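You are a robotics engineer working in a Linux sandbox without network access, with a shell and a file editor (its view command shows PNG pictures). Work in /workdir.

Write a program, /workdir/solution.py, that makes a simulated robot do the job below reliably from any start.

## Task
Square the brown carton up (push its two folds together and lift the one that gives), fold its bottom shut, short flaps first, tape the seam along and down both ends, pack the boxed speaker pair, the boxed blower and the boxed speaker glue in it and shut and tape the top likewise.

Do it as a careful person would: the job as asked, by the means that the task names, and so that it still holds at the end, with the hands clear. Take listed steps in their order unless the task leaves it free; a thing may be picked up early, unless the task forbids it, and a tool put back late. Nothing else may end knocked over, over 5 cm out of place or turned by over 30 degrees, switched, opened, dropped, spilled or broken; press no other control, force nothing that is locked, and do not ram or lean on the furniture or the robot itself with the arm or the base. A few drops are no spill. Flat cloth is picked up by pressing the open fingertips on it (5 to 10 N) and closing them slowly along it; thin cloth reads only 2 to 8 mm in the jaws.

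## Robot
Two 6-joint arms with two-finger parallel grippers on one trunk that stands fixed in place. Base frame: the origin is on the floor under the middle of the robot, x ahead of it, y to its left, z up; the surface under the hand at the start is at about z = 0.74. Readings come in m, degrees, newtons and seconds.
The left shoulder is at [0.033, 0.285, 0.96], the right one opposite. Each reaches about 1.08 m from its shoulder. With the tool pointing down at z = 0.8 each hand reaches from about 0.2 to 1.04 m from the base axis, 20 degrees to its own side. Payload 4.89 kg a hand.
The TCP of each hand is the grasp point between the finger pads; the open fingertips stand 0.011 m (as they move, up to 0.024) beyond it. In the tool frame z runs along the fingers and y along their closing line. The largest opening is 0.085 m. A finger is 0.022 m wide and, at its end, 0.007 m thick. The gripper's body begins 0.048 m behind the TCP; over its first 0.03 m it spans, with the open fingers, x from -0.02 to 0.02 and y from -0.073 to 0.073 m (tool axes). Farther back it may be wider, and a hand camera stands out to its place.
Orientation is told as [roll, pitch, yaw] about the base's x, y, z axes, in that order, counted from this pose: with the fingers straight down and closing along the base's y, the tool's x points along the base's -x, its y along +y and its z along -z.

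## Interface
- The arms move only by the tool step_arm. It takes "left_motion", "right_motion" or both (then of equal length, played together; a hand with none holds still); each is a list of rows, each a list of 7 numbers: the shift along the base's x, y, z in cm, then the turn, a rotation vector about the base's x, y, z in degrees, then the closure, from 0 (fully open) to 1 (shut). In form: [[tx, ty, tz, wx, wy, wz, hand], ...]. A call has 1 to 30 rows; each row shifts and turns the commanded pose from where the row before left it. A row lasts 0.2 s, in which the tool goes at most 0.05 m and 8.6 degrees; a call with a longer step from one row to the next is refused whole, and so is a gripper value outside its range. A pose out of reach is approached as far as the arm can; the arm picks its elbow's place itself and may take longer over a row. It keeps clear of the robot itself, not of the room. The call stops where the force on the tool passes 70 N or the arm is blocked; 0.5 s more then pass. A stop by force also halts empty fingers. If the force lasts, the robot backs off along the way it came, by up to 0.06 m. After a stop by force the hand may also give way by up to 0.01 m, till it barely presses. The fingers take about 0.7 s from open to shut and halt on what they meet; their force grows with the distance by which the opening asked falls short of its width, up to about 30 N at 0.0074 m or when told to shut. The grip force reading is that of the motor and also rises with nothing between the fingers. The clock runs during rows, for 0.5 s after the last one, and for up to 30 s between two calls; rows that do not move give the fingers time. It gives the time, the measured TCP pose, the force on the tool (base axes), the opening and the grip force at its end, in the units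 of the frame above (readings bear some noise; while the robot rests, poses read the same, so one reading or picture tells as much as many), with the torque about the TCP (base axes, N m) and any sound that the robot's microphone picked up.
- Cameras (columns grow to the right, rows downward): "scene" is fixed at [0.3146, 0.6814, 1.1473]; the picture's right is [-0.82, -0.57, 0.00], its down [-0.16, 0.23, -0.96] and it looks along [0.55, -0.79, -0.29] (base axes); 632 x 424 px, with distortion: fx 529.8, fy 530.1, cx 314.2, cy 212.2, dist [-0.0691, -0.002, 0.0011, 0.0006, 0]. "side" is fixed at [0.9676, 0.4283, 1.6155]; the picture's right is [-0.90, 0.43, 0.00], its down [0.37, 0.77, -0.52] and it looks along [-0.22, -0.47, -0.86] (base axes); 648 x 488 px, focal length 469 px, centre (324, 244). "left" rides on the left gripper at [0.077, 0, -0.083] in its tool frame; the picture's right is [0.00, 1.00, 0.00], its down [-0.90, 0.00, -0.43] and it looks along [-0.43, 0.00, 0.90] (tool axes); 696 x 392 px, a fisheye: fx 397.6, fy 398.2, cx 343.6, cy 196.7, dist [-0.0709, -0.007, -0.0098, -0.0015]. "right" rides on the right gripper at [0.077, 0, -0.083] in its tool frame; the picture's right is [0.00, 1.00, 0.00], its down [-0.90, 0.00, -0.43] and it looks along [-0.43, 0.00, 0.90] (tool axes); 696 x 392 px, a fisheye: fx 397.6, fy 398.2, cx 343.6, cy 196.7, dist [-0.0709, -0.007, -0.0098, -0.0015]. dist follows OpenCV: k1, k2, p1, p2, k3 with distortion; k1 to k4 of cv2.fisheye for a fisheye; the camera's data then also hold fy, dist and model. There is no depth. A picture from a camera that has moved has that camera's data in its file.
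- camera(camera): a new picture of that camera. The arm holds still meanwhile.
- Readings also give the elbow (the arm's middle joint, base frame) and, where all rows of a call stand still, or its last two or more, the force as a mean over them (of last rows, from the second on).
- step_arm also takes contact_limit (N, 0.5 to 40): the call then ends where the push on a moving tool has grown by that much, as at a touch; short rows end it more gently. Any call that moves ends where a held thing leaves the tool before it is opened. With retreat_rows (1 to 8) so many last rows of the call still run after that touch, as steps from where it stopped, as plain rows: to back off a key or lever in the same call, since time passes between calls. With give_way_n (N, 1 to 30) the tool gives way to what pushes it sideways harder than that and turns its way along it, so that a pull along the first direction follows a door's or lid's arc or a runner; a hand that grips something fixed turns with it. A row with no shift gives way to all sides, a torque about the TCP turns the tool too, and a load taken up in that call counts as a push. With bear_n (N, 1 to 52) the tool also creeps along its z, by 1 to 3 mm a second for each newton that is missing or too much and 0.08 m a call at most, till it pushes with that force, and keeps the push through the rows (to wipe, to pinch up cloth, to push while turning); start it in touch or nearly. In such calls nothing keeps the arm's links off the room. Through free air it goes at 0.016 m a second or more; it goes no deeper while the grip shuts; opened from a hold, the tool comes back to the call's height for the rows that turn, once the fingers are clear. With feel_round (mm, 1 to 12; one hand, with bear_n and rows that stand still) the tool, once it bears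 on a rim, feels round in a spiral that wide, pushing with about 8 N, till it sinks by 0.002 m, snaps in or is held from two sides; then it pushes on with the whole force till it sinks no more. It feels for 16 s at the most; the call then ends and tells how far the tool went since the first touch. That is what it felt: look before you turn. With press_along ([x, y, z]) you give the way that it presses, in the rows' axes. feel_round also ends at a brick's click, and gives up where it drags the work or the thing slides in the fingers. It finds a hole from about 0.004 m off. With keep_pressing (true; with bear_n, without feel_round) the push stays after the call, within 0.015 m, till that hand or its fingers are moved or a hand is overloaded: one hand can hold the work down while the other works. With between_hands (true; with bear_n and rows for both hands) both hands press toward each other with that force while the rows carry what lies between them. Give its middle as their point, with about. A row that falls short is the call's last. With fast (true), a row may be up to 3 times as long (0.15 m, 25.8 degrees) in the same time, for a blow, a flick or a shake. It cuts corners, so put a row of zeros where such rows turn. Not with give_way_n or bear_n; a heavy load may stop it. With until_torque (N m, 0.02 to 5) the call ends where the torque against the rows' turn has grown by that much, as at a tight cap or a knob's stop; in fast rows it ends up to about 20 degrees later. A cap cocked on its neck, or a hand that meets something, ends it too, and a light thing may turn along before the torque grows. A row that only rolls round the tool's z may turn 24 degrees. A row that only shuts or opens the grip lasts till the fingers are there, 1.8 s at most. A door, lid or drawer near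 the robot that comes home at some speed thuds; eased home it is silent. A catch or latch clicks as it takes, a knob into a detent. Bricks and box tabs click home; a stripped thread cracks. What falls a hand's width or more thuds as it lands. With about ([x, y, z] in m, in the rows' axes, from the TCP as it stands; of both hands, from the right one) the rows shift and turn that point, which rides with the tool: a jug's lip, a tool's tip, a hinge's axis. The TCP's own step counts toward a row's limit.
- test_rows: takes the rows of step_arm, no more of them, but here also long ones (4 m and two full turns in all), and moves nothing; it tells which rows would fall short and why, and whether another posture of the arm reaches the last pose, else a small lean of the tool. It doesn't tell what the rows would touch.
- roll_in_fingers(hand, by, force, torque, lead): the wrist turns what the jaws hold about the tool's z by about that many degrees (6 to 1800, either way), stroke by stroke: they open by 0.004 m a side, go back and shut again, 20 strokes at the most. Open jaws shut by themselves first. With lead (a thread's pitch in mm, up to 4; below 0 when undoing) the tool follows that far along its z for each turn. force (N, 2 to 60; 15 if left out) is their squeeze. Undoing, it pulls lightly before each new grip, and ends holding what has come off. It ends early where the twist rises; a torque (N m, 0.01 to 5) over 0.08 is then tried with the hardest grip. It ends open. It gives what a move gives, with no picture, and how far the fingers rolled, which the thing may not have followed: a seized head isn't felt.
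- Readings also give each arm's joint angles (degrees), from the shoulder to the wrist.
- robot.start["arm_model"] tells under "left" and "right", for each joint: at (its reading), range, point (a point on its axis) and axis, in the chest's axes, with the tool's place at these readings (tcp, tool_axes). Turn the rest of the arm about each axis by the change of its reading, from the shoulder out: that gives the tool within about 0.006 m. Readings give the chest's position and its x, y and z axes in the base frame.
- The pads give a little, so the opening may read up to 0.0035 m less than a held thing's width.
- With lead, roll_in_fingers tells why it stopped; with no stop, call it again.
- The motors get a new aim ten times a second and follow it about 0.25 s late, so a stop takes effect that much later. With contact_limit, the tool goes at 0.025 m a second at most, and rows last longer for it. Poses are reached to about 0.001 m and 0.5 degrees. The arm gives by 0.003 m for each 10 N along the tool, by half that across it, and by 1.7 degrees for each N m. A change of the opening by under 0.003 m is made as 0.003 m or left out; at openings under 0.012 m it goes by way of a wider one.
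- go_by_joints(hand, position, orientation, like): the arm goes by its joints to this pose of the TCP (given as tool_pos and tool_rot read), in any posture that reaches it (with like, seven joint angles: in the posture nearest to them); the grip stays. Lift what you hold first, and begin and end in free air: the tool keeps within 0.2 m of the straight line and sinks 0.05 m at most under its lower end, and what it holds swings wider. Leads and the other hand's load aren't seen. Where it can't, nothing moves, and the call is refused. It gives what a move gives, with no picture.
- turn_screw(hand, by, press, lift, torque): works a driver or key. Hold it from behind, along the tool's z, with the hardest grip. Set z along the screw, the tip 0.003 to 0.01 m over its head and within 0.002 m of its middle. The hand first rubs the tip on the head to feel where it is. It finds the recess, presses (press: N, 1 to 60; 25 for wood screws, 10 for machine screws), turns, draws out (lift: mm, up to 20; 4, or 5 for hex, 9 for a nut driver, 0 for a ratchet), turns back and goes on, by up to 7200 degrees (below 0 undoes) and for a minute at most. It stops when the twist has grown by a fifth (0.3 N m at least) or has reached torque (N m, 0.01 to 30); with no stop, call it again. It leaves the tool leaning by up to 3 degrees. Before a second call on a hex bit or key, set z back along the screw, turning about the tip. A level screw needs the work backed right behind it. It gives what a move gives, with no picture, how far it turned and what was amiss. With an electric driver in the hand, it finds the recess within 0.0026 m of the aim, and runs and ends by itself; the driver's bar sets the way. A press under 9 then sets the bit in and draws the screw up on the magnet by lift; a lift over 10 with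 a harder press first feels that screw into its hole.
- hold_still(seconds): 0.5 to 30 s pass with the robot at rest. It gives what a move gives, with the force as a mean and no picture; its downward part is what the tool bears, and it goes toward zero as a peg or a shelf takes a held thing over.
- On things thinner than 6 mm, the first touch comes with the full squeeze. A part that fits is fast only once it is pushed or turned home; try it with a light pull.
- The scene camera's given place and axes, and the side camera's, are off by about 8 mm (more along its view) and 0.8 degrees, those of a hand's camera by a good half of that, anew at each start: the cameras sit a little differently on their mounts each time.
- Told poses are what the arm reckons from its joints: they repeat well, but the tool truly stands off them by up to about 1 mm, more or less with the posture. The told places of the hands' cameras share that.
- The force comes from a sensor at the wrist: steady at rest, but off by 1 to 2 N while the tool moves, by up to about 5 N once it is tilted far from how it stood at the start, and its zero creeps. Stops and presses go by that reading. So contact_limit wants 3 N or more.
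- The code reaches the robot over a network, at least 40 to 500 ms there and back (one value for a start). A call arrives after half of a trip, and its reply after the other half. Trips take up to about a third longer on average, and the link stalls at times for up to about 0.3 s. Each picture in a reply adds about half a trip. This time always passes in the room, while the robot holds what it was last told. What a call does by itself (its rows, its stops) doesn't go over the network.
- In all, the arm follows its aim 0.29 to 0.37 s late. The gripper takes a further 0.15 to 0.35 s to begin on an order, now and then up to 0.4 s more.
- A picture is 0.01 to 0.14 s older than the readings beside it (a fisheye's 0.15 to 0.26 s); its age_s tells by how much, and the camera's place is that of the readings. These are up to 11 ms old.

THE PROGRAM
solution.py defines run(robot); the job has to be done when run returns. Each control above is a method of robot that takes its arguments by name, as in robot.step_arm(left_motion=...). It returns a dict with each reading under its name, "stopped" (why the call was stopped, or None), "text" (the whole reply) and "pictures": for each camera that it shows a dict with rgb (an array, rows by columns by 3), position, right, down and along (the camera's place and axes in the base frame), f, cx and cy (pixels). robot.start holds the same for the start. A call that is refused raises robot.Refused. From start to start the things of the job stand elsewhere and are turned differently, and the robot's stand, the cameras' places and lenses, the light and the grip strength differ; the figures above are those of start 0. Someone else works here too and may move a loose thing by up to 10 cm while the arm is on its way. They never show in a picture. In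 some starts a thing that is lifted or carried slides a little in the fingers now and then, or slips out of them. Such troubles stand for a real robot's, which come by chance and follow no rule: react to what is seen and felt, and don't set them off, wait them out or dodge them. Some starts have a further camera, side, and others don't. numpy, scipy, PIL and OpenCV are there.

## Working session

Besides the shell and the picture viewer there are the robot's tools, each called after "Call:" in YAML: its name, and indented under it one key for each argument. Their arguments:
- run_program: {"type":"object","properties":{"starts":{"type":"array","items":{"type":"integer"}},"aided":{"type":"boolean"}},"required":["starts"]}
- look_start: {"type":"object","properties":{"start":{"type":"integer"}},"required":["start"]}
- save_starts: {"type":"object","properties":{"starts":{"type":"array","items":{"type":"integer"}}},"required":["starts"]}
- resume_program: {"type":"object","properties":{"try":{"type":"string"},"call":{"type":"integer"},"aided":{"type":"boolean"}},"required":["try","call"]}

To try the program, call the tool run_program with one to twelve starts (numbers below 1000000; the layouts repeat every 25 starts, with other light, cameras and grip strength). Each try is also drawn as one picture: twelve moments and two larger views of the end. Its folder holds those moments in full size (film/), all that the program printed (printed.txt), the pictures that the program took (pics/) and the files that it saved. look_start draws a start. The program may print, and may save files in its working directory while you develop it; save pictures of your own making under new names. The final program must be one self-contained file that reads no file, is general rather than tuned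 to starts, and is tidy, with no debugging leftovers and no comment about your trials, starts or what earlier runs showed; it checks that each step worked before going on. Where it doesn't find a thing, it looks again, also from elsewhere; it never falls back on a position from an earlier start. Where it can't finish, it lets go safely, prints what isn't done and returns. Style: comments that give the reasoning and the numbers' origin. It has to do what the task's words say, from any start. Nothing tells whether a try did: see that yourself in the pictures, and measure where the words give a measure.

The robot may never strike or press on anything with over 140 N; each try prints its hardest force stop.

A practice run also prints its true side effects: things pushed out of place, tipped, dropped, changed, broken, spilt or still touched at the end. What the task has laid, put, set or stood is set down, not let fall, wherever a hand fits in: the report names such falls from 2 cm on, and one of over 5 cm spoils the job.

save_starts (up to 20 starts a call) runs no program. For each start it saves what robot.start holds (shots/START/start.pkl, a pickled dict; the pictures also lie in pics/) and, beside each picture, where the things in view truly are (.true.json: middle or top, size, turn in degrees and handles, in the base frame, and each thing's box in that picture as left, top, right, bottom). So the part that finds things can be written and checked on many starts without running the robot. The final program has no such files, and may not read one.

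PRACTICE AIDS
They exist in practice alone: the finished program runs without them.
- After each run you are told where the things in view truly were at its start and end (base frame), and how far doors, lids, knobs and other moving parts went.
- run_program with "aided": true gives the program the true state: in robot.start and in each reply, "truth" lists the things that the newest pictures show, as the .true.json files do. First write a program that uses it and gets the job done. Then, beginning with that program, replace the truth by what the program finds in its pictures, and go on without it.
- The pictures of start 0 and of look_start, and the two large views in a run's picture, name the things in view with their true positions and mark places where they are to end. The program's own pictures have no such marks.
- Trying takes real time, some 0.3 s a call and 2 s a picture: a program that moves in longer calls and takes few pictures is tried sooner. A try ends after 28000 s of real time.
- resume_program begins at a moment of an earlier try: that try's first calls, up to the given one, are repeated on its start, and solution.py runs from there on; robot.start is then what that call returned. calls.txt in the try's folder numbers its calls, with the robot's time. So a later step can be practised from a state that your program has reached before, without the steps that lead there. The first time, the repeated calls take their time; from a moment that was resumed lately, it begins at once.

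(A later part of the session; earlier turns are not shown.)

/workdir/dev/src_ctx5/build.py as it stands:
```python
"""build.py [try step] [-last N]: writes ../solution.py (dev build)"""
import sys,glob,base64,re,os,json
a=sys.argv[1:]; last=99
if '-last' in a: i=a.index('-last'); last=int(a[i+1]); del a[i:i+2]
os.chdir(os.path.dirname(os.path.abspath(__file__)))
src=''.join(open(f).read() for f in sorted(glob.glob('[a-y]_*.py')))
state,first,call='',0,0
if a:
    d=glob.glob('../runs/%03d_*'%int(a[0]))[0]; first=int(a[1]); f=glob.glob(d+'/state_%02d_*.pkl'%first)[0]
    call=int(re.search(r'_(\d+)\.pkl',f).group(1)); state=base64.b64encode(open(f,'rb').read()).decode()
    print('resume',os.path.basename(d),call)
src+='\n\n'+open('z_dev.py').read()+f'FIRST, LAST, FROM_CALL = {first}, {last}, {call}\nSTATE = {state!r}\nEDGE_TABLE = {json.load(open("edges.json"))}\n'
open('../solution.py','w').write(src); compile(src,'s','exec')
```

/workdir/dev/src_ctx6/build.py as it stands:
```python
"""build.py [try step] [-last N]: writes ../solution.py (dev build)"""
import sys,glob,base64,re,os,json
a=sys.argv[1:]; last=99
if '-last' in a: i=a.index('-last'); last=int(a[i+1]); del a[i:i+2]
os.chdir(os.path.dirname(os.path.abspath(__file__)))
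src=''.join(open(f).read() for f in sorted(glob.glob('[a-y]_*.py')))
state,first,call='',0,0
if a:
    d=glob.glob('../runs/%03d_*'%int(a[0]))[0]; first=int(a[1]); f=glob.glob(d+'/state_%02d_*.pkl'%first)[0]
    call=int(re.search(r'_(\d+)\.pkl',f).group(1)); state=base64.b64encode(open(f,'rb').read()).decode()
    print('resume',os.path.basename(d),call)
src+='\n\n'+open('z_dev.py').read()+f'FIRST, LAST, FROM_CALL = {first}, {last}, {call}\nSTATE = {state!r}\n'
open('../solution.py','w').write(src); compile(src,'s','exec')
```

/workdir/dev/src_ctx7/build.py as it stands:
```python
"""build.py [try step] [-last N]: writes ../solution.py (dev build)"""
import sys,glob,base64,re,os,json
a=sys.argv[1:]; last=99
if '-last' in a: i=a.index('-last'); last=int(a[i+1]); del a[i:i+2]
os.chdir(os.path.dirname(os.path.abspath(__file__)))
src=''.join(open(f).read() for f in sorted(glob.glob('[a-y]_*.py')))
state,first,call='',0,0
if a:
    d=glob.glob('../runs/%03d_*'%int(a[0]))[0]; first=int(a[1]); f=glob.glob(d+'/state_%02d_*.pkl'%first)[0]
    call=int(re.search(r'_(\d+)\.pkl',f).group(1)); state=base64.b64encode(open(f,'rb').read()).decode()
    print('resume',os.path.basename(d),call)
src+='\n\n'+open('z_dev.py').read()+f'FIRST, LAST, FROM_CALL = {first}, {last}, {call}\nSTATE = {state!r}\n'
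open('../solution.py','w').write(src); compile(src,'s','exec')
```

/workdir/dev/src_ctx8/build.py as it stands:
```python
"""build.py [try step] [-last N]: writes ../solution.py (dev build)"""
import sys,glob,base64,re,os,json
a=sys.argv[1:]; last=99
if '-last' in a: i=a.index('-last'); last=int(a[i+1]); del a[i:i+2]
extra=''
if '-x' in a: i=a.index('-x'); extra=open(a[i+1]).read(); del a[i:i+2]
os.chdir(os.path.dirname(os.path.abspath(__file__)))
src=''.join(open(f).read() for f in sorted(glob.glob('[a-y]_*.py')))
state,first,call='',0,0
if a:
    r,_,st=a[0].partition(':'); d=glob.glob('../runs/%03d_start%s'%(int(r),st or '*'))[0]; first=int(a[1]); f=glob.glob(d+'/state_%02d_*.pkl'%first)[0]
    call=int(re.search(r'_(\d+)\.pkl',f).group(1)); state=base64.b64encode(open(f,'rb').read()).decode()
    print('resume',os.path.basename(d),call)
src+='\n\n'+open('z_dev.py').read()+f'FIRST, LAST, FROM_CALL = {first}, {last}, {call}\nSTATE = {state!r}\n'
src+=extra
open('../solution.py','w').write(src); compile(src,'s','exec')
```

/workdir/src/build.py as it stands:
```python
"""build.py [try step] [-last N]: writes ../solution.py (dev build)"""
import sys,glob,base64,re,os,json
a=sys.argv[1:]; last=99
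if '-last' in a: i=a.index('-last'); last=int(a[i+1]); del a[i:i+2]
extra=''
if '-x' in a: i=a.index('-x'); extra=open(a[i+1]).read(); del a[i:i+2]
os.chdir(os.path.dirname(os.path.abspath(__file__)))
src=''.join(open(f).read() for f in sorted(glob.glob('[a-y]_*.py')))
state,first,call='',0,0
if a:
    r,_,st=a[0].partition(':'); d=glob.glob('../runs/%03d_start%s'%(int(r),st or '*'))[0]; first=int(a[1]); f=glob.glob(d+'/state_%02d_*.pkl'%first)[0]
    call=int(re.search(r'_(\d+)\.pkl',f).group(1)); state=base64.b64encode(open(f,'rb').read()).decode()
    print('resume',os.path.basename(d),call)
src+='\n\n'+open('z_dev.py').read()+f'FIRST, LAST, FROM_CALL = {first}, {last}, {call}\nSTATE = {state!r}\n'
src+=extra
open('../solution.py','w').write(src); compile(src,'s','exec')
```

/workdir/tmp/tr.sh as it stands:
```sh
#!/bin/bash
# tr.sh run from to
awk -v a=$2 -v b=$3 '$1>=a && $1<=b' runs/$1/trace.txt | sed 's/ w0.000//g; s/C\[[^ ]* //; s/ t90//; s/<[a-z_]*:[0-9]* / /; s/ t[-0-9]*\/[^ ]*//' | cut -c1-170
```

```bash
cd /workdir && bash tmp/tr.sh 052_start39 215 262 | sed 's/ y-[0-9]* a[0-9]* b[^ ]*//' | cut -c1-120; grep -n "grip tape" runs/052_start39/printed.txt | head -2
```

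```text
215 roll:1299 R p[0.84,-0.106,1.092] F[4,-4,-2] w0.024 o[-3,1,19]  
216 roll:1299 R p[0.84,-0.106,1.106] F[3,-4,-2] w0.024 o[-3,1,19]  heard: rip
217 press:318 R p[0.839,-0.105,1.106] F[5,-4,-1] w0.024 o[-3,1,19]  
218 roll:1299 R p[0.838,-0.106,1.118] F[3,-4,2] w0.024 o[-1,0,19]  heard: rip
219 roll:1299 R p[0.832,-0.103,1.124] F[4,-4,4] w0.024 o[-1,0,19]  
220 roll:1299 R p[0.82,-0.098,1.124] F[-1,-2,6] w0.022 o[-1,1,19]  heard: rip
221 roll:1299 R p[0.787,-0.087,1.123] F[-1,-2,6] w0.022 o[0,1,19]  heard: rip
222 roll:1299 R p[0.749,-0.074,1.123] F[-1,-2,6] w0.022 o[0,0,18]  heard: rip
223 tape_seam:1317 L p[0.643,-0.041,0.947] F[-1,0,-3] w0.085 o[-2,-2,7]  
224 tape_seam:1318 L p[0.644,-0.041,0.977] F[-1,0,-3] w0.085 o[-2,-2,7]  
225 hold_down:1287 L p[0.709,-0.003,0.951] F[1,1,1] w0.080 o[-1,-2,7]  
226 hold_down:1289 L p[0.71,-0.004,0.938] F[2,2,2] w0.080 o[-2,-2,8]  
227 press:318 L p[0.709,-0.004,0.935] F[1,2,4] w0.080 o[-2,-2,7]  
228 press:318 L p[0.71,-0.004,0.934] F[0,2,14] w0.082 o[-2,-2,7]  
229 press:318 L p[0.71,-0.004,0.934] F[0,2,20] w0.082 o[-2,-1,6]  
230 roll:1299 R p[0.639,-0.039,1.126] F[-2,-2,7] w0.022 o[0,2,21]  heard: rip
231 press:318 R p[0.638,-0.039,1.126] F[-1,-2,7] w0.022 o[0,2,20]  
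232 roll:1299 R p[0.536,-0.004,1.091] F[-3,-1,3] w0.022 o[0,2,21]  heard: rip, rip
233 press:318 R p[0.535,-0.004,1.091] F[-3,-1,4] w0.022 o[0,2,21]  
234 press:318 R p[0.535,-0.004,1.091] F[-3,-1,5] w0.022 o[0,2,20]  
235 roll:1299 R p[0.471,0.017,1.05] F[-2,-1,2] w0.022 o[0,2,21]  
236 press:318 R p[0.471,0.017,1.049] F[-3,-1,3] w0.022 o[0,2,21]  
237 press:318 R p[0.471,0.017,1.048] F[-2,-1,4] w0.022 o[0,2,21]  
238 press:318 R p[0.471,0.017,1.048] F[-3,-1,5] w0.022 o[0,2,20]  
239 roll:1299 R p[0.431,0.031,1.025] F[-2,-1,5] w0.022 o[0,2,20]  
240 roll:1299 R p[0.415,0.036,1.024] F[-4,-1,6] w0.022 o[0,2,20]  
241 roll:1299 R p[0.408,0.039,1.018] F[-4,-1,3] w0.022 o[0,2,20]  
242 roll:1299 R p[0.406,0.039,1.012] F[-3,-1,1] w0.022 o[0,2,21]  
244 roll:1299 R p[0.408,0.038,1.008] F[-6,0,1] w0.022 o[0,2,21]  
245 press:318 R p[0.41,0.038,1.008] F[-9,1,1] w0.022 o[0,2,21]  
246 roll:1299 R p[0.411,0.038,0.998] F[-8,2,2] w0.022 o[0,2,20]  
247 roll:1299 R p[0.411,0.037,0.99] F[-8,1,2] w0.022 o[0,2,21]  
248 roll:1299 R p[0.411,0.037,0.986] F[-8,1,2] w0.022 o[0,2,20]  
249 roll:1299 R p[0.411,0.037,0.982] F[-9,1,2] w0.022 o[1,2,20]  
250 roll:1299 R p[0.411,0.037,0.978] F[-8,1,2] w0.022 o[0,2,20]  
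251 roll:1299 R p[0.411,0.037,0.974] F[-8,1,2] w0.022 o[1,2,20]  
252 roll:1299 R p[0.411,0.037,0.969] F[-8,1,2] w0.022 o[0,2,20]  
253 press:318 R p[0.412,0.037,0.97] F[-9,1,2] w0.022 o[1,2,20]  
254 roll:1299 R p[0.478,0.015,1.042] F[-5,-1,1] w0.022 o[1,2,20]  heard: snap
255 tape_seam:1345 R p[0.432,0.03,1.032] F[-3,-1,0] w0.022 o[0,2,20]  
256 tape_seam:1346 L p[0.709,-0.004,0.95] F[1,2,1] w0.085  
257 tape_seam:1347 L p[0.747,0.106,1.055] F[1,2,0] w0.080 o[-3,-2,0]  
258 tape_seam:1348 R p[0.667,-0.283,1.165] F[-2,-2,-2] w0.022  
259 shoot:838<shoot2:1724 L p[0.713,-0.155,1.139] F[-1,1,-1] w0.085 R p[0.661,-0.406,1.02] F[-1,0,-3] w0.022  
262 gun_grip:924 L p[0.66,0.148,1.151] F[1,0,0] w0.085 o[-1,0,-3]  
2:[194] grip tape gun (-0.053 -0.018 0.025 39.8) was (-0.054 -0.018 0.028 33) true (-0.055 -0.017 0.026 39.9)
3:[261] grip tape gun (-0.055 -0.018 0.024 38.6) was (-0.054 -0.018 0.028 33) true (-0.056 -0.017 0.025 38.9)
```

```bash
cd /workdir && python src/build.py && cp -r src dev/src_ctx9a
```

```text
(no output)
```

Call:
run_program:
  starts: [50,51,53,54,56,57,60,62,63,70,73,74]
  aided: true

```text
start 50: the program ran to its end; ended at 115 s after 78 calls; force stops 0; side effects: none; picture: runs/074_start50/film.png
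truly, at the start (base frame, m): brown carton middle [0.784, -0.113, 0.742], turned -94.0 degrees; boxed speaker pair middle [0.91, 0.213, 0.755], turned -120.0 degrees; brown carton inside top [0.739, -0.11, 0.818], turned -94.0 degrees; boxed blower middle [0.737, 0.059, 0.755], turned 18.0 degrees; boxed speaker glue middle [0.832, 0.089, 0.758], turned -99.0 degrees; brown carton back bottom flap middle [0.686, -0.257, 0.751], turned to 0.0 degrees (shut 90.0, open 0.0); brown carton front bottom flap middle [0.695, -0.107, 0.742], turned to 0.0 degrees (shut 90.0, open 0.0); brown carton right bottom flap middle [0.688, -0.292, 0.744], turned to -0.0 degrees (shut 90.0, open 0.0); brown carton left bottom flap middle [0.701, -0.072, 0.748], turned to 0.0 degrees (shut 90.0, open 0.0); brown carton back wall middle [0.775, -0.262, 0.751], turned to 178.0 degrees (shut 90.0, open 0.0); brown carton left wall middle [0.786, -0.078, 0.748], turned to 2.0 degrees (shut 90.0, open 0.0); brown carton back top flap middle [0.863, -0.268, 0.751], turned to 0.0 degrees (shut 90.0, open 0.0)
truly, at the end (base frame, m): brown carton middle [0.784, -0.113, 0.742], turned -94.0 degrees; boxed speaker pair middle [0.91, 0.213, 0.755], turned -120.0 degrees; brown carton inside top [0.739, -0.11, 0.818], turned -94.0 degrees; boxed blower middle [0.737, 0.059, 0.755], turned 18.0 degrees; boxed speaker glue middle [0.832, 0.089, 0.758], turned -99.0 degrees; red tape gun middle [0.965, -0.546, 0.769], turned 0.0 degrees; brown carton right wall middle [0.772, -0.298, 0.744], turned to 2.0 degrees (shut 90.0, open 0.0); brown carton right bottom flap middle [0.688, -0.292, 0.744], turned to -0.0 degrees (shut 90.0, open 0.0); brown carton back wall middle [0.775, -0.262,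 0.751], turned to 178.0 degrees (shut 90.0, open 0.0); brown carton back bottom flap middle [0.686, -0.257, 0.751], turned to 0.0 degrees (shut 90.0, open 0.0); brown carton left bottom flap middle [0.701, -0.072, 0.748], turned to 0.0 degrees (shut 90.0, open 0.0); brown carton left wall middle [0.786, -0.078, 0.748], turned to 2.0 degrees (shut 90.0, open 0.0); brown carton back top flap middle [0.863, -0.268, 0.751], turned to 0.0 degrees (shut 90.0, open 0.0); brown carton left top flap middle [0.871, -0.083, 0.748], turned to 0.0 degrees (shut 90.0, open 0.0)
truly, parts that move: brown carton back bottom flap turns from 90 (shut) to 0 (open) degrees: 0 at the start, 0 to 0 on the way, 0 at the end; brown carton front bottom flap turns from 90 (shut) to 0 (open) degrees: 0 at the start, 0 to 0 on the way, 0 at the end; brown carton right bottom flap turns from 90 (shut) to 0 (open) degrees: -0 at the start, -0 to -0 on the way, -0 at the end; brown carton left bottom flap turns from 90 (shut) to 0 (open) degrees: 0 at the start, 0 to 0 on the way, 0 at the end; brown carton back wall turns from 90 (shut) to 0 (open) degrees: 178 at the start, 178 to 178 on the way, 178 at the end; brown carton left wall turns from 90 (shut) to 0 (open) degrees: 2 at the start, 2 to 2 on the way, 2 at the end; brown carton back top flap turns from 90 (shut) to 0 (open) degrees: 0 at the start, 0 to 0 on the way, 0 at the end; brown carton left top flap turns from 90 (shut) to 0 (open) degrees: 0 at the start, 0 to 0 on the way, 0 at the end
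[22] table (0 0.640 0.440) C (0.791 -0.004 -3.6) G (0.965 -0.546 0.715)
[78] FAILED the speaker pair is not to be seen (make_room:1673 find2:1937 find:987)
[78] 0@0 1@22 t=115 C[0.784,-0.113,0.742] y-94 t0 a2 b0/-0/0/0 t0/0/0/-0

start 51: the program ran to its end; ended at 1128 s after 585 calls; force stops 0; side effects: none; picture: runs/074_start51/film.png
truly, at the start (base frame, m): brown carton middle [0.825, -0.181, 0.742], turned -98.0 degrees; boxed speaker pair middle [1.012, 0.18, 0.755], turned -15.0 degrees; brown carton inside top [0.781, -0.175, 0.818], turned -98.0 degrees; boxed blower middle [0.847, 0.049, 0.755], turned 53.0 degrees; boxed speaker glue middle [0.97, -0.025, 0.758], turned 63.0 degrees; brown carton back bottom flap middle [0.717, -0.317, 0.751], turned to 0.0 degrees (shut 90.0, open 0.0); brown carton right bottom flap middle [0.716, -0.353, 0.744], turned to -0.0 degrees (shut 90.0, open 0.0); brown carton back wall middle [0.805, -0.33, 0.751], turned to 178.0 degrees (shut 90.0, open 0.0); brown carton right wall middle [0.8, -0.365, 0.744], turned to 2.0 degrees (shut 90.0, open 0.0); brown carton front bottom flap middle [0.737, -0.169, 0.742], turned to 0.0 degrees (shut 90.0, open 0.0); brown carton left bottom flap middle [0.746, -0.135, 0.748], turned to 0.0 degrees (shut 90.0, open 0.0); brown carton back top flap middle [0.893, -0.342, 0.751], turned to 0.0 degrees (shut 90.0, open 0.0); brown carton right top flap middle [0.884, -0.376, 0.744], turned to -0.0 degrees (shut 90.0, open 0.0)
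truly, at the end (base frame, m): brown carton middle [0.758, -0.148, 0.792], turned 158.0 degrees; boxed speaker pair middle [0.801, -0.081, 0.762], turned -22.0 degrees; brown carton inside top [0.786, -0.077, 0.748], turned 158.0 degrees; boxed blower middle [0.782, -0.079, 0.792], turned -22.0 degrees; boxed speaker glue middle [0.853, -0.103, 0.795], turned 68.0 degrees; brown carton right top flap middle [0.715, -0.047, 0.838], turned to 91.2 degrees (shut 90.0, open 0.0); brown carton back top flap middle [0.794, -0.039, 0.843], turned to 90.3 degrees (shut 90.0, open 0.0); brown carton right wall middle [0.679, -0.034, 0.792], turned to 87.5 degrees (shut 90.0, open 0.0); brown carton front top flap middle [0.772, -0.113, 0.843], turned to 90.2 degrees (shut 90.0, open 0.0); brown carton back wall middle [0.808, -0.003, 0.792], turned to 92.5 degrees (shut 90.0, open 0.0); brown carton right bottom flap middle [0.715, -0.047, 0.745], turned to 89.7 degrees (shut 90.0, open 0.0); brown carton left top flap middle [0.851, -0.105, 0.839], turned to 90.0 degrees (shut 90.0, open 0.0); brown carton back bottom flap middle [0.794, -0.039, 0.742], turned to 90.0 degrees (shut 90.0, open 0.0); brown carton front bottom flap middle [0.772, -0.113, 0.742], turned to 90.0 degrees (shut 90.0, open 0.0); brown carton left wall middle [0.887, -0.117, 0.792], turned to 87.5 degrees (shut 90.0, open 0.0); brown carton left bottom flap middle [0.851, -0.105, 0.745], turned to 89.7 degrees (shut 90.0, open 0.0)
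truly, parts that move: brown carton back bottom flap turns from 90 (shut) to 0 (open) degrees: 0 at the start, -1.5 to 90.4 on the way, 90 at the end; brown carton right bottom flap turns from 90 (shut) to 0 (open) degrees: -0 at the start, -0 to 98.6 on the way, 89.7 at the end; brown carton back wall turns from 90 (shut) to 0 (open) degrees: 178 at the start, 45 to 178 on the way, 92.5 at the end; brown carton right wall turns from 90 (shut) to 0 (open) degrees: 2 at the start, 2 to 135 on the way, 87.5 at the end; brown carton front bottom flap turns from 90 (shut) to 0 (open) degrees: 0 at the start, -1.5 to 90.3 on the way, 90 at the end; brown carton left bottom flap turns from 90 (shut) to 0 (open) degrees: 0 at the start, 0 to 165.5 on the way, 89.7 at the end; brown carton back top flap turns from 90 (shut) to 0 (open) degrees: 0 at the start, 0 to 90.4 on the way, 90.3 at the end; brown carton right top flap turns from 90 (shut) to 0 (open) degrees: -0 at the start, -0 to 165.4 on the way, 91.2 at the end
[22] table (0 0.690 0.390) C (0.841 -0.072 -8.0) G (0.948 -0.528 28.7)
[245] grip tape gun (-0.054 -0.018 0.026 40.0) was (-0.054 -0.018 0.028 33) true (-0.055 -0.017 0.025 40.4)
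[507] grip tape gun (-0.052 -0.018 0.027 38.5) was (-0.054 -0.018 0.028 33) true (-0.053 -0.017 0.027 38.8)
[585] 0@0 1@22 2@115 3@163 4@188 5@196 6@234 7@320 8@352 9@452 10@460 11@496 DONE t=1128 C[0.758,-0.148,0.792] y158 t90 a88 b90/90/90/90 t90/90/90/91

start 53: the program ran to its end; ended at 1106 s after 648 calls; force stops 0; side effects: none; picture: runs/074_start53/film.png
truly, at the start (base frame, m): brown carton middle [0.795, -0.225, 0.742], turned -90.0 degrees; boxed speaker pair middle [0.978, -0.008, 0.755], turned 20.0 degrees; brown carton inside top [0.75, -0.225, 0.818], turned -90.0 degrees; boxed blower middle [0.757, 0.099, 0.755], turned 148.0 degrees; boxed speaker glue middle [0.656, -0.025, 0.758], turned 168.0 degrees; brown carton right bottom flap middle [0.71, -0.41, 0.744], turned to -0.0 degrees (shut 90.0, open 0.0); brown carton back bottom flap middle [0.706, -0.375, 0.751], turned to 0.0 degrees (shut 90.0, open 0.0); brown carton back wall middle [0.795, -0.375, 0.751], turned to 178.0 degrees (shut 90.0, open 0.0); red tape gun middle [0.809, -0.646, 0.769], turned 10.0 degrees; brown carton front bottom flap middle [0.706, -0.225, 0.742], turned to 0.0 degrees (shut 90.0, open 0.0); brown carton back top flap middle [0.884, -0.375, 0.751], turned to 0.0 degrees (shut 90.0, open 0.0); brown carton left bottom flap middle [0.71, -0.19, 0.748], turned to 0.0 degrees (shut 90.0, open 0.0); brown carton left wall middle [0.795, -0.19, 0.748], turned to 2.0 degrees (shut 90.0, open 0.0); brown carton front top flap middle [0.884, -0.225, 0.742], turned to 0.0 degrees (shut 90.0, open 0.0); brown carton left top flap middle [0.88, -0.19, 0.748], turned to 0.0 degrees (shut 90.0, open 0.0)
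truly, at the end (base frame, m): brown carton middle [0.664, -0.134, 0.792], turned 156.0 degrees; boxed speaker pair middle [0.709, -0.07, 0.762], turned -24.0 degrees; brown carton inside top [0.695, -0.064, 0.748], turned 156.0 degrees; boxed blower middle [0.695, -0.063, 0.792], turned 156.0 degrees; boxed speaker glue middle [0.761, -0.093, 0.795], turned 156.0 degrees; brown carton right top flap middle [0.625, -0.032, 0.839], turned to 90.2 degrees (shut 90.0, open 0.0); brown carton right wall middle [0.59, -0.018, 0.792], turned to 87.5 degrees (shut 90.0, open 0.0); brown carton back top flap middle [0.705, -0.026, 0.843], turned to 90.3 degrees (shut 90.0, open 0.0); brown carton front top flap middle [0.68, -0.099, 0.843], turned to 90.2 degrees (shut 90.0, open 0.0); brown carton back wall middle [0.72, 0.009, 0.792], turned to 92.5 degrees (shut 90.0, open 0.0); brown carton left top flap middle [0.759, -0.094, 0.839], turned to 90.0 degrees (shut 90.0, open 0.0); brown carton back bottom flap middle [0.705, -0.026, 0.742], turned to 90.0 degrees (shut 90.0, open 0.0); brown carton front bottom flap middle [0.68, -0.099, 0.742], turned to 90.0 degrees (shut 90.0, open 0.0); brown carton left wall middle [0.795, -0.108, 0.792], turned to 87.5 degrees (shut 90.0, open 0.0); brown carton left bottom flap middle [0.759, -0.094, 0.745], turned to 89.7 degrees (shut 90.0, open 0.0)
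truly, parts that move: brown carton right bottom flap turns from 90 (shut) to 0 (open) degrees: -0 at the start, -0.2 to 101.3 on the way, 89.7 at the end; brown carton back bottom flap turns from 90 (shut) to 0 (open) degrees: 0 at the start, -0.3 to 90.3 on the way, 90 at the end; brown carton back wall turns from 90 (shut) to 0 (open) degrees: 178 at the start, 45 to 178 on the way, 92.5 at the end; brown carton front bottom flap turns from 90 (shut) to 0 (open) degrees: 0 at the start, -0.4 to 90.3 on the way, 90 at the end; brown carton back top flap turns from 90 (shut) to 0 (open) degrees: 0 at the start, 0 to 90.3 on the way, 90.3 at the end; brown carton left bottom flap turns from 90 (shut) to 0 (open) degrees: 0 at the start, -0.2 to 164.3 on the way, 89.7 at the end; brown carton left wall turns from 90 (shut) to 0 (open) degrees: 2 at the start, 2 to 135 on the way, 87.5 at the end; brown carton front top flap turns from 90 (shut) to 0 (open) degrees: 0 at the start, 0 to 90.3 on the way, 90.2 at the end
[22] table (0 0.590 0.340) C (0.794 -0.114 -0.038) G (0.808 -0.644 10.5)
[62] find (blower (0.754 0.099 -31.8) False) n 34
[157] find (speaker glue (0.648 0.178 -11.5) False) n 20
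[278] grip tape gun (-0.056 -0.018 0.030 41.3) was (-0.054 -0.018 0.028 33) true (-0.056 -0.017 0.027 41.1)
[496] find (speaker glue (0.648 0.178 -11.4) False) n 34
[574] grip tape gun (-0.056 -0.018 0.028 39.5) was (-0.054 -0.018 0.028 33) true (-0.056 -0.018 0.026 39.3)
[578] find (upright (0.689 -0.060 -23.5) 92.4 (48.9 84.7 54.2 90.3)) n 3 OFF (-2.8 2.8 0.497)
[648] 0@0 1@22 2@157 3@195 4@221 5@229 6@267 7@359 8@392 9@520 10@528 11@563 DONE t=1106 C[0.664,-0.134,0.792] y156 t90 a88 b90/90/90/90 t90/90/90/90

start 54: the program ran to its end; ended at 1101 s after 601 calls; force stops 0; side effects: none; picture: runs/074_start54/film.png
truly, at the start (base frame, m): brown carton middle [0.806, -0.216, 0.742], turned -83.0 degrees; boxed speaker pair middle [1.026, 0.138, 0.755], turned 150.0 degrees; brown carton inside top [0.762, -0.221, 0.818], turned -83.0 degrees; boxed blower middle [0.768, 0.18, 0.755], turned 77.0 degrees; boxed speaker glue middle [0.717, 0.066, 0.758], turned 135.0 degrees; brown carton back bottom flap middle [0.735, -0.375, 0.751], turned to 0.0 degrees (shut 90.0, open 0.0); brown carton front bottom flap middle [0.718, -0.226, 0.742], turned to 0.0 degrees (shut 90.0, open 0.0); brown carton back wall middle [0.823, -0.365, 0.751], turned to 178.0 degrees (shut 90.0, open 0.0); brown carton left bottom flap middle [0.718, -0.191, 0.748], turned to 0.0 degrees (shut 90.0, open 0.0); brown carton left wall middle [0.802, -0.181, 0.748], turned to 2.0 degrees (shut 90.0, open 0.0); brown carton back top flap middle [0.911, -0.354, 0.751], turned to 0.0 degrees (shut 90.0, open 0.0); brown carton front top flap middle [0.894, -0.206, 0.742], turned to 0.0 degrees (shut 90.0, open 0.0); brown carton left top flap middle [0.886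, -0.171, 0.748], turned to 0.0 degrees (shut 90.0, open 0.0)
truly, at the end (base frame, m): brown carton middle [0.709, -0.135, 0.792], turned 157.0 degrees; boxed speaker pair middle [0.755, -0.071, 0.762], turned 156.0 degrees; brown carton inside top [0.74, -0.065, 0.748], turned 157.0 degrees; boxed blower middle [0.743, -0.065, 0.792], turned 157.0 degrees; boxed speaker glue middle [0.805, -0.092, 0.795], turned 156.0 degrees; brown carton right top flap middle [0.67, -0.033, 0.838], turned to 91.4 degrees (shut 90.0, open 0.0); brown carton back top flap middle [0.749, -0.027, 0.843], turned to 90.3 degrees (shut 90.0, open 0.0); brown carton right wall middle [0.634, -0.019, 0.792], turned to 87.5 degrees (shut 90.0, open 0.0); brown carton front top flap middle [0.725, -0.1, 0.843], turned to 90.1 degrees (shut 90.0, open 0.0); brown carton back wall middle [0.765, 0.008, 0.792], turned to 92.5 degrees (shut 90.0, open 0.0); brown carton left top flap middle [0.804, -0.094, 0.839], turned to 90.0 degrees (shut 90.0, open 0.0); brown carton back bottom flap middle [0.749, -0.027, 0.742], turned to 90.0 degrees (shut 90.0, open 0.0); brown carton front bottom flap middle [0.725, -0.1, 0.742], turned to 90.0 degrees (shut 90.0, open 0.0); brown carton left wall middle [0.84, -0.108, 0.792], turned to 87.5 degrees (shut 90.0, open 0.0); brown carton left bottom flap middle [0.804, -0.094, 0.745], turned to 89.7 degrees (shut 90.0, open 0.0)
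truly, parts that move: brown carton back bottom flap turns from 90 (shut) to 0 (open) degrees: 0 at the start, -0.1 to 90.5 on the way, 90 at the end; brown carton front bottom flap turns from 90 (shut) to 0 (open) degrees: 0 at the start, 0 to 90.3 on the way, 90 at the end; brown carton back wall turns from 90 (shut) to 0 (open) degrees: 178 at the start, 45 to 178 on the way, 92.5 at the end; brown carton left bottom flap turns from 90 (shut) to 0 (open) degrees: 0 at the start, 0 to 163 on the way, 89.7 at the end; brown carton left wall turns from 90 (shut) to 0 (open) degrees: 2 at the start, 2 to 135 on the way, 87.5 at the end; brown carton back top flap turns from 90 (shut) to 0 (open) degrees: 0 at the start, 0 to 90.4 on the way, 90.3 at the end; brown carton front top flap turns from 90 (shut) to 0 (open) degrees: 0 at the start, 0 to 90.3 on the way, 90.1 at the end; brown carton left top flap turns from 90 (shut) to 0 (open) degrees: 0 at the start, 0 to 97.1 on the way, 90 at the end
[22] table (0 0.640 0.390) C (0.794 -0.106 6.6) G (0.982 -0.571 -6.6)
[238] grip tape gun (-0.054 -0.018 0.026 40.1) was (-0.054 -0.018 0.028 33) true (-0.055 -0.017 0.026 39.8)
[516] grip tape gun (-0.054 -0.018 0.026 40.4) was (-0.054 -0.018 0.028 33) true (-0.055 -0.018 0.026 40.3)
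[601] 0@0 1@22 2@115 3@158 4@184 5@192 6@227 7@327 8@361 9@461 10@469 11@505 DONE t=1101 C[0.709,-0.135,0.792] y157 t90 a88 b90/90/90/90 t90/90/90/91

start 56: the program ran to its end; ended at 1194 s after 570 calls; force stops 0; side effects: none; picture: runs/074_start56/film.png
truly, at the start (base frame, m): brown carton middle [0.838, -0.063, 0.742], turned -123.0 degrees; boxed speaker pair middle [0.959, 0.26, 0.755], turned -25.0 degrees; brown carton inside top [0.801, -0.039, 0.818], turned -123.0 degrees; boxed blower middle [0.812, 0.277, 0.755], turned -161.0 degrees; boxed speaker glue middle [0.801, 0.18, 0.758], turned 104.0 degrees; brown carton back bottom flap middle [0.682, -0.14, 0.751], turned to 0.0 degrees (shut 90.0, open 0.0); brown carton right bottom flap middle [0.666, -0.172, 0.744], turned to -0.0 degrees (shut 90.0, open 0.0); brown carton back wall middle [0.756, -0.189, 0.751], turned to 178.0 degrees (shut 90.0, open 0.0); brown carton front bottom flap middle [0.764, -0.015, 0.742], turned to 0.0 degrees (shut 90.0, open 0.0); brown carton back top flap middle [0.831, -0.238, 0.751], turned to 0.0 degrees (shut 90.0, open 0.0); brown carton left bottom flap middle [0.786, 0.012, 0.748], turned to 0.0 degrees (shut 90.0, open 0.0); brown carton left wall middle [0.858, -0.034, 0.748], turned to 2.0 degrees (shut 90.0, open 0.0); brown carton front top flap middle [0.913, -0.112, 0.742], turned to 0.0 degrees (shut 90.0, open 0.0); brown carton left top flap middle [0.929, -0.081, 0.748], turned to 0.0 degrees (shut 90.0, open 0.0)
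truly, at the end (base frame, m): brown carton middle [0.673, -0.14, 0.792], turned 156.0 degrees; boxed speaker pair middle [0.719, -0.077, 0.762], turned -24.0 degrees; brown carton inside top [0.705, -0.069, 0.748], turned 156.0 degrees; boxed blower middle [0.705, -0.07, 0.792], turned 156.0 degrees; boxed speaker glue middle [0.768, -0.096, 0.795], turned 66.0 degrees; brown carton right top flap middle [0.635, -0.037, 0.838], turned to 91.2 degrees (shut 90.0, open 0.0); brown carton back top flap middle [0.715, -0.032, 0.843], turned to 90.3 degrees (shut 90.0, open 0.0); brown carton right wall middle [0.6, -0.023, 0.792], turned to 87.5 degrees (shut 90.0, open 0.0); brown carton front top flap middle [0.689, -0.105, 0.843], turned to 90.2 degrees (shut 90.0, open 0.0); brown carton back wall middle [0.73, 0.003, 0.792], turned to 92.5 degrees (shut 90.0, open 0.0); brown carton left top flap middle [0.769, -0.1, 0.839], turned to 90.0 degrees (shut 90.0, open 0.0); brown carton back bottom flap middle [0.715, -0.032, 0.742], turned to 90.0 degrees (shut 90.0, open 0.0); brown carton front bottom flap middle [0.689, -0.105, 0.742], turned to 90.0 degrees (shut 90.0, open 0.0); brown carton left wall middle [0.804, -0.114, 0.792], turned to 87.5 degrees (shut 90.0, open 0.0); brown carton left bottom flap middle [0.769, -0.1, 0.745], turned to 89.7 degrees (shut 90.0, open 0.0)
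truly, parts that move: brown carton back bottom flap turns from 90 (shut) to 0 (open) degrees: 0 at the start, 0 to 90.3 on the way, 90 at the end; brown carton right bottom flap turns from 90 (shut) to 0 (open) degrees: -0 at the start, -0 to 100.4 on the way, 89.7 at the end; brown carton back wall turns from 90 (shut) to 0 (open) degrees: 178 at the start, 45 to 178 on the way, 92.5 at the end; brown carton front bottom flap turns from 90 (shut) to 0 (open) degrees: 0 at the start, 0 to 90.3 on the way, 90 at the end; brown carton back top flap turns from 90 (shut) to 0 (open) degrees: 0 at the start, 0 to 90.4 on the way, 90.3 at the end; brown carton left bottom flap turns from 90 (shut) to 0 (open) degrees: 0 at the start, 0 to 163.2 on the way, 89.7 at the end; brown carton left wall turns from 90 (shut) to 0 (open) degrees: 2 at the start, 2 to 135 on the way, 87.5 at the end; brown carton front top flap turns from 90 (shut) to 0 (open) degrees: 0 at the start, 0 to 90.3 on the way, 90.2 at the end
[22] table (0 0.600 0.480) C (0.899 0.028 -33.0) G (0.904 -0.490 17.1)
[43] at slide:1311 C[0.838,-0.063,0.742] y-123 t0 a2 b0/-0/0/0 t0/0/0/-0
Trouble: the thing to slide is not under the finger
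[57] find (speaker pair (0.973 0.313 -23.6) False) n 12 GUESS (0.958 0.260 -24.5)
[222] grip tape gun (-0.054 -0.017 0.025 39.4) was (-0.054 -0.018 0.028 33) true (-0.055 -0.018 0.027 39.9)
[487] grip tape gun (-0.054 -0.018 0.025 37.3) was (-0.054 -0.018 0.028 33) true (-0.055 -0.018 0.026 36.9)
[570] 0@0 1@22 2@94 3@141 4@167 5@175 6@211 7@302 8@334 9@434 10@442 11@476 DONE t=1194 C[0.673,-0.14,0.792] y156 t90 a88 b90/90/90/90 t90/90/90/91

start 57: the program ran to its end; ended at 1362 s after 624 calls; force stops 0; side effects: none; picture: runs/074_start57/film.png
truly, at the start (base frame, m): brown carton middle [0.866, -0.131, 0.742], turned -110.0 degrees; boxed speaker pair middle [0.934, 0.086, 0.755], turned -71.0 degrees; brown carton inside top [0.824, -0.115, 0.818], turned -110.0 degrees; boxed blower middle [0.823, 0.25, 0.755], turned -127.0 degrees; boxed speaker glue middle [1.086, 0.201, 0.758], turned 176.0 degrees; brown carton right bottom flap middle [0.722, -0.275, 0.744], turned to -0.0 degrees (shut 90.0, open 0.0); brown carton back bottom flap middle [0.731, -0.241, 0.751], turned to 0.0 degrees (shut 90.0, open 0.0); brown carton back wall middle [0.814, -0.272, 0.751], turned to 178.0 degrees (shut 90.0, open 0.0); brown carton back top flap middle [0.898, -0.302, 0.751], turned to 0.0 degrees (shut 90.0, open 0.0); brown carton front bottom flap middle [0.783, -0.1, 0.742], turned to 0.0 degrees (shut 90.0, open 0.0); brown carton left bottom flap middle [0.799, -0.069, 0.748], turned to 0.0 degrees (shut 90.0, open 0.0); brown carton left wall middle [0.878, -0.098, 0.748], turned to 2.0 degrees (shut 90.0, open 0.0); brown carton front top flap middle [0.949, -0.162, 0.742], turned to 0.0 degrees (shut 90.0, open 0.0);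 brown carton left top flap middle [0.958, -0.127, 0.748], turned to 0.0 degrees (shut 90.0, open 0.0); red tape gun middle [0.984, -0.483, 0.769], turned 5.0 degrees
truly, at the end (base frame, m): brown carton middle [0.708, -0.136, 0.792], turned 156.0 degrees; boxed speaker pair middle [0.752, -0.072, 0.762], turned -24.0 degrees; brown carton inside top [0.739, -0.066, 0.748], turned 156.0 degrees; boxed blower middle [0.739, -0.064, 0.792], turned 156.0 degrees; boxed speaker glue middle [0.803, -0.095, 0.795], turned 156.0 degrees; brown carton right top flap middle [0.669, -0.034, 0.837], turned to 93.2 degrees (shut 90.0, open 0.0); brown carton right wall middle [0.634, -0.019, 0.792], turned to 87.5 degrees (shut 90.0, open 0.0); brown carton back top flap middle [0.749, -0.028, 0.843], turned to 90.3 degrees (shut 90.0, open 0.0); brown carton front top flap middle [0.723, -0.101, 0.843], turned to 90.2 degrees (shut 90.0, open 0.0); brown carton back wall middle [0.764, 0.007, 0.792], turned to 92.5 degrees (shut 90.0, open 0.0); brown carton left top flap middle [0.803, -0.096, 0.839], turned to 90.0 degrees (shut 90.0, open 0.0); brown carton back bottom flap middle [0.749, -0.028, 0.742], turned to 90.0 degrees (shut 90.0, open 0.0); brown carton front bottom flap middle [0.723, -0.101, 0.742], turned to 90.0 degrees (shut 90.0, open 0.0); brown carton left wall middle [0.838, -0.11, 0.792], turned to 87.5 degrees (shut 90.0, open 0.0); brown carton left bottom flap middle [0.803, -0.096, 0.745], turned to 89.7 degrees (shut 90.0, open 0.0)
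truly, parts that move: brown carton right bottom flap turns from 90 (shut) to 0 (open) degrees: -0 at the start, -0 to 99.7 on the way, 89.7 at the end; brown carton back bottom flap turns from 90 (shut) to 0 (open) degrees: 0 at the start, -1 to 90.5 on the way, 90 at the end; brown carton back wall turns from 90 (shut) to 0 (open) degrees: 178 at the start, 45 to 178 on the way, 92.5 at the end; brown carton back top flap turns from 90 (shut) to 0 (open) degrees: 0 at the start, -0.1 to 90.4 on the way, 90.3 at the end; brown carton front bottom flap turns from 90 (shut) to 0 (open) degrees: 0 at the start, -1.5 to 90.3 on the way, 90 at the end; brown carton left bottom flap turns from 90 (shut) to 0 (open) degrees: 0 at the start, 0 to 164.4 on the way, 89.7 at the end; brown carton left wall turns from 90 (shut) to 0 (open) degrees: 2 at the start, 2 to 135 on the way, 87.5 at the end; brown carton front top flap turns from 90 (shut) to 0 (open) degrees: 0 at the start, -0.2 to 90.3 on the way, 90.2 at the end
[36] find (speaker glue (1.084 0.201 -3.1) False) n 14 GUESS (0 0 0)
[36] table (0 0.640 0.490) C (0.903 -0.028 -20.2) G (0.983 -0.482 5.3)
[120] find (lying (0.827 -0.012 -25.0) 2.1 (0.823 0.116 -0.122 0.201)) n 4 GUESS (0.801 -0.003 -20.2)
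[239] grip tape gun (-0.055 -0.018 0.026 40.7) was (-0.054 -0.018 0.028 33) true (-0.056 -0.017 0.026 40.6)
[376] at stow:1840 carry:1360 one:251 C[0.711,-0.133,0.792] y157 t90 a88 b90/90/90/90 t-0/0/1/0
Trouble: what the left hand held has slipped out
[411] grip speaker pair (0.003 0.000 0.037 -0.789) was (0.000 0.000 0.029 0)
[543] grip tape gun (-0.055 -0.018 0.026 41.1) was (-0.054 -0.018 0.028 33) true (-0.056 -0.018 0.026 41.3)
[624] 0@0 1@36 2@106 3@155 4@182 5@190 6@228 7@318 8@353 9@485 10@493 11@532 DONE t=1362 C[0.708,-0.136,0.792] y156 t90 a88 b90/90/90/90 t90/90/90/93

start 60: the program ran to its end; ended at 262 s after 142 calls; force stops 0; side effects: none; picture: runs/074_start60/film.png
truly, at the start (base frame, m): brown carton middle [0.84, -0.265, 0.742], turned -90.0 degrees; boxed speaker pair middle [1.034, 0.076, 0.755], turned 88.0 degrees; brown carton inside top [0.796, -0.266, 0.818], turned -90.0 degrees; boxed blower middle [0.878, -0.032, 0.755], turned -148.0 degrees; boxed speaker glue middle [0.762, -0.08, 0.758], turned -115.0 degrees; brown carton back bottom flap middle [0.753, -0.416, 0.751], turned to 0.0 degrees (shut 90.0, open 0.0); brown carton right bottom flap middle [0.757, -0.451, 0.744], turned to -0.0 degrees (shut 90.0, open 0.0); brown carton front bottom flap middle [0.752, -0.266, 0.742], turned to 0.0 degrees (shut 90.0, open 0.0); brown carton left bottom flap middle [0.755, -0.231, 0.748], turned to 0.0 degrees (shut 90.0, open 0.0); brown carton back wall middle [0.842, -0.415, 0.751], turned to 178.0 degrees (shut 90.0, open 0.0); brown carton left wall middle [0.84, -0.23, 0.748], turned to 2.0 degrees (shut 90.0, open 0.0)
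truly, at the end (base frame, m): brown carton middle [0.84, -0.265, 0.742], turned -90.0 degrees; boxed speaker pair middle [0.914, 0.225, 0.755], turned 88.0 degrees; brown carton inside top [0.796, -0.266, 0.818], turned -90.0 degrees; boxed blower middle [0.878, -0.032, 0.755], turned -148.0 degrees; boxed speaker glue middle [0.71, 0.187, 0.758], turned -115.0 degrees; brown carton right bottom flap middle [0.757, -0.451, 0.744], turned to -0.0 degrees (shut 90.0, open 0.0); brown carton back bottom flap middle [0.753, -0.416, 0.751], turned to 0.0 degrees (shut 90.0, open 0.0); brown carton back wall middle [0.842, -0.415, 0.751], turned to 178.0 degrees (shut 90.0, open 0.0); red tape gun middle [0.863, -0.679, 0.769], turned 12.0 degrees; brown carton back top flap middle [0.93, -0.414, 0.751], turned to 0.0 degrees (shut 90.0, open 0.0); brown carton front bottom flap middle [0.752, -0.266, 0.742], turned to 0.0 degrees (shut 90.0, open 0.0); brown carton left bottom flap middle [0.755, -0.231, 0.748], turned to 0.0 degrees (shut 90.0, open 0.0)
truly, parts that move: brown carton back bottom flap turns from 90 (shut) to 0 (open) degrees: 0 at the start, 0 to 0 on the way, 0 at the end; brown carton right bottom flap turns from 90 (shut) to 0 (open) degrees: -0 at the start, -0 to -0 on the way, -0 at the end; brown carton front bottom flap turns from 90 (shut) to 0 (open) degrees: 0 at the start, 0 to 0 on the way, 0 at the end; brown carton left bottom flap turns from 90 (shut) to 0 (open) degrees: 0 at the start, 0 to 0 on the way, 0 at the end; brown carton back wall turns from 90 (shut) to 0 (open) degrees: 178 at the start, 178 to 178 on the way, 178 at the end; brown carton left wall turns from 90 (shut) to 0 (open) degrees: 2 at the start, 2 to 2 on the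 way, 2 at the end; brown carton back top flap turns from 90 (shut) to 0 (open) degrees: 0 at the start, 0 to 0 on the way, 0 at the end; brown carton left top flap turns from 90 (shut) to 0 (open) degrees: 0 at the start, 0 to 0 on the way, 0 at the end
[22] table (0 0.650 0.340) C (0.841 -0.156 0.626) G (0.865 -0.677 12.1)
[142] FAILED the speaker glue is not to be seen (make_room:1673 find2:1937 find:987)
[142] 0@0 1@22 t=261 C[0.84,-0.265,0.742] y-90 t0 a2 b0/-0/0/0 t0/0/0/-1

start 62: the program ran to its end; ended at 1081 s after 619 calls; force stops 0; side effects: none; picture: runs/074_start62/film.png
truly, at the start (base frame, m): boxed speaker pair middle [0.749, -0.03, 0.755], turned 180.0 degrees; brown carton inside top [0.764, -0.21, 0.818], turned -79.0 degrees; boxed blower middle [0.903, 0.062, 0.755], turned -156.0 degrees; boxed speaker glue middle [0.869, -0.039, 0.758], turned -95.0 degrees; brown carton back bottom flap middle [0.748, -0.366, 0.751], turned to 0.0 degrees (shut 90.0, open 0.0); brown carton front bottom flap middle [0.721, -0.219, 0.742], turned to 0.0 degrees (shut 90.0, open 0.0); brown carton right bottom flap middle [0.759, -0.4, 0.744], turned to -0.0 degrees (shut 90.0, open 0.0); brown carton left bottom flap middle [0.718, -0.183, 0.748], turned to 0.0 degrees (shut 90.0, open 0.0); brown carton back wall middle [0.836, -0.349, 0.751], turned to 178.0 degrees (shut 90.0, open 0.0); brown carton right wall middle [0.842, -0.384, 0.744], turned to 2.0 degrees (shut 90.0, open 0.0); brown carton left wall middle [0.801, -0.168, 0.748], turned to 2.0 degrees (shut 90.0, open 0.0); brown carton back top flap middle [0.923, -0.333, 0.751], turned to 0.0 degrees (shut 90.0, open 0.0); brown carton right top flap middle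 [0.926, -0.368, 0.744], turned to -0.0 degrees (shut 90.0, open 0.0); brown carton front top flap middle [0.895, -0.186, 0.742], turned to 0.0 degrees (shut 90.0, open 0.0); brown carton left top flap middle [0.885, -0.152, 0.748], turned to 0.0 degrees (shut 90.0, open 0.0)
truly, at the end (base frame, m): brown carton middle [0.704, -0.137, 0.792], turned 156.0 degrees; boxed speaker pair middle [0.749, -0.071, 0.762], turned 156.0 degrees; brown carton inside top [0.735, -0.066, 0.748], turned 156.0 degrees; boxed blower middle [0.735, -0.066, 0.792], turned 155.0 degrees; boxed speaker glue middle [0.801, -0.094, 0.795], turned -114.0 degrees; brown carton right top flap middle [0.665, -0.034, 0.839], turned to 90.4 degrees (shut 90.0, open 0.0); brown carton right wall middle [0.63, -0.02, 0.792], turned to 87.5 degrees (shut 90.0, open 0.0); brown carton back top flap middle [0.745, -0.029, 0.843], turned to 90.3 degrees (shut 90.0, open 0.0); brown carton front top flap middle [0.719, -0.102, 0.843], turned to 90.2 degrees (shut 90.0, open 0.0); brown carton back wall middle [0.76, 0.006, 0.792], turned to 92.5 degrees (shut 90.0, open 0.0); brown carton right bottom flap middle [0.665, -0.034, 0.745], turned to 89.7 degrees (shut 90.0, open 0.0); brown carton left top flap middle [0.799, -0.096, 0.839], turned to 90.0 degrees (shut 90.0, open 0.0); brown carton back bottom flap middle [0.745, -0.029, 0.742], turned to 90.0 degrees (shut 90.0, open 0.0); brown carton front bottom flap middle [0.719, -0.102, 0.742], turned to 90.0 degrees (shut 90.0, open 0.0); brown carton left wall middle [0.834, -0.11, 0.792], turned to 87.5 degrees (shut 90.0, open 0.0); brown carton left bottom flap middle [0.799, -0.096, 0.745], turned to 89.7 degrees (shut 90.0, open 0.0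)
truly, parts that move: brown carton back bottom flap turns from 90 (shut) to 0 (open) degrees: 0 at the start, -1 to 90.5 on the way, 90 at the end; brown carton front bottom flap turns from 90 (shut) to 0 (open) degrees: 0 at the start, -1.5 to 90.3 on the way, 90 at the end; brown carton right bottom flap turns from 90 (shut) to 0 (open) degrees: -0 at the start, -0.1 to 99.7 on the way, 89.7 at the end; brown carton left bottom flap turns from 90 (shut) to 0 (open) degrees: 0 at the start, -0.1 to 164.4 on the way, 89.7 at the end; brown carton back wall turns from 90 (shut) to 0 (open) degrees: 178 at the start, 45 to 178 on the way, 92.5 at the end; brown carton right wall turns from 90 (shut) to 0 (open) degrees: 2 at the start, 2 to 135 on the way, 87.5 at the end; brown carton left wall turns from 90 (shut) to 0 (open) degrees: 2 at the start, 2 to 135 on the way, 87.5 at the end; brown carton back top flap turns from 90 (shut) to 0 (open) degrees: 0 at the start, 0 to 90.3 on the way, 90.3 at the end
[22] table (0 0.640 0.340) C (0.787 -0.093 10.7) G (0.868 -0.590 28.0)
[117] find (blower (0.938 0.280 -43.1) False) n 12 GUESS (0.910 0.197 24.2)
[619] 0@0 1@22 2@148 3@187 4@212 5@220 6@255 7@347 8@381 9@481 10@489 11@526 DONE t=1081 C[0.704,-0.137,0.792] y156 t90 a88 b90/90/90/90 t90/90/90/90

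start 63: the program ran to its end; ended at 1020 s after 585 calls; force stops 0; side effects: none; picture: runs/074_start63/film.png
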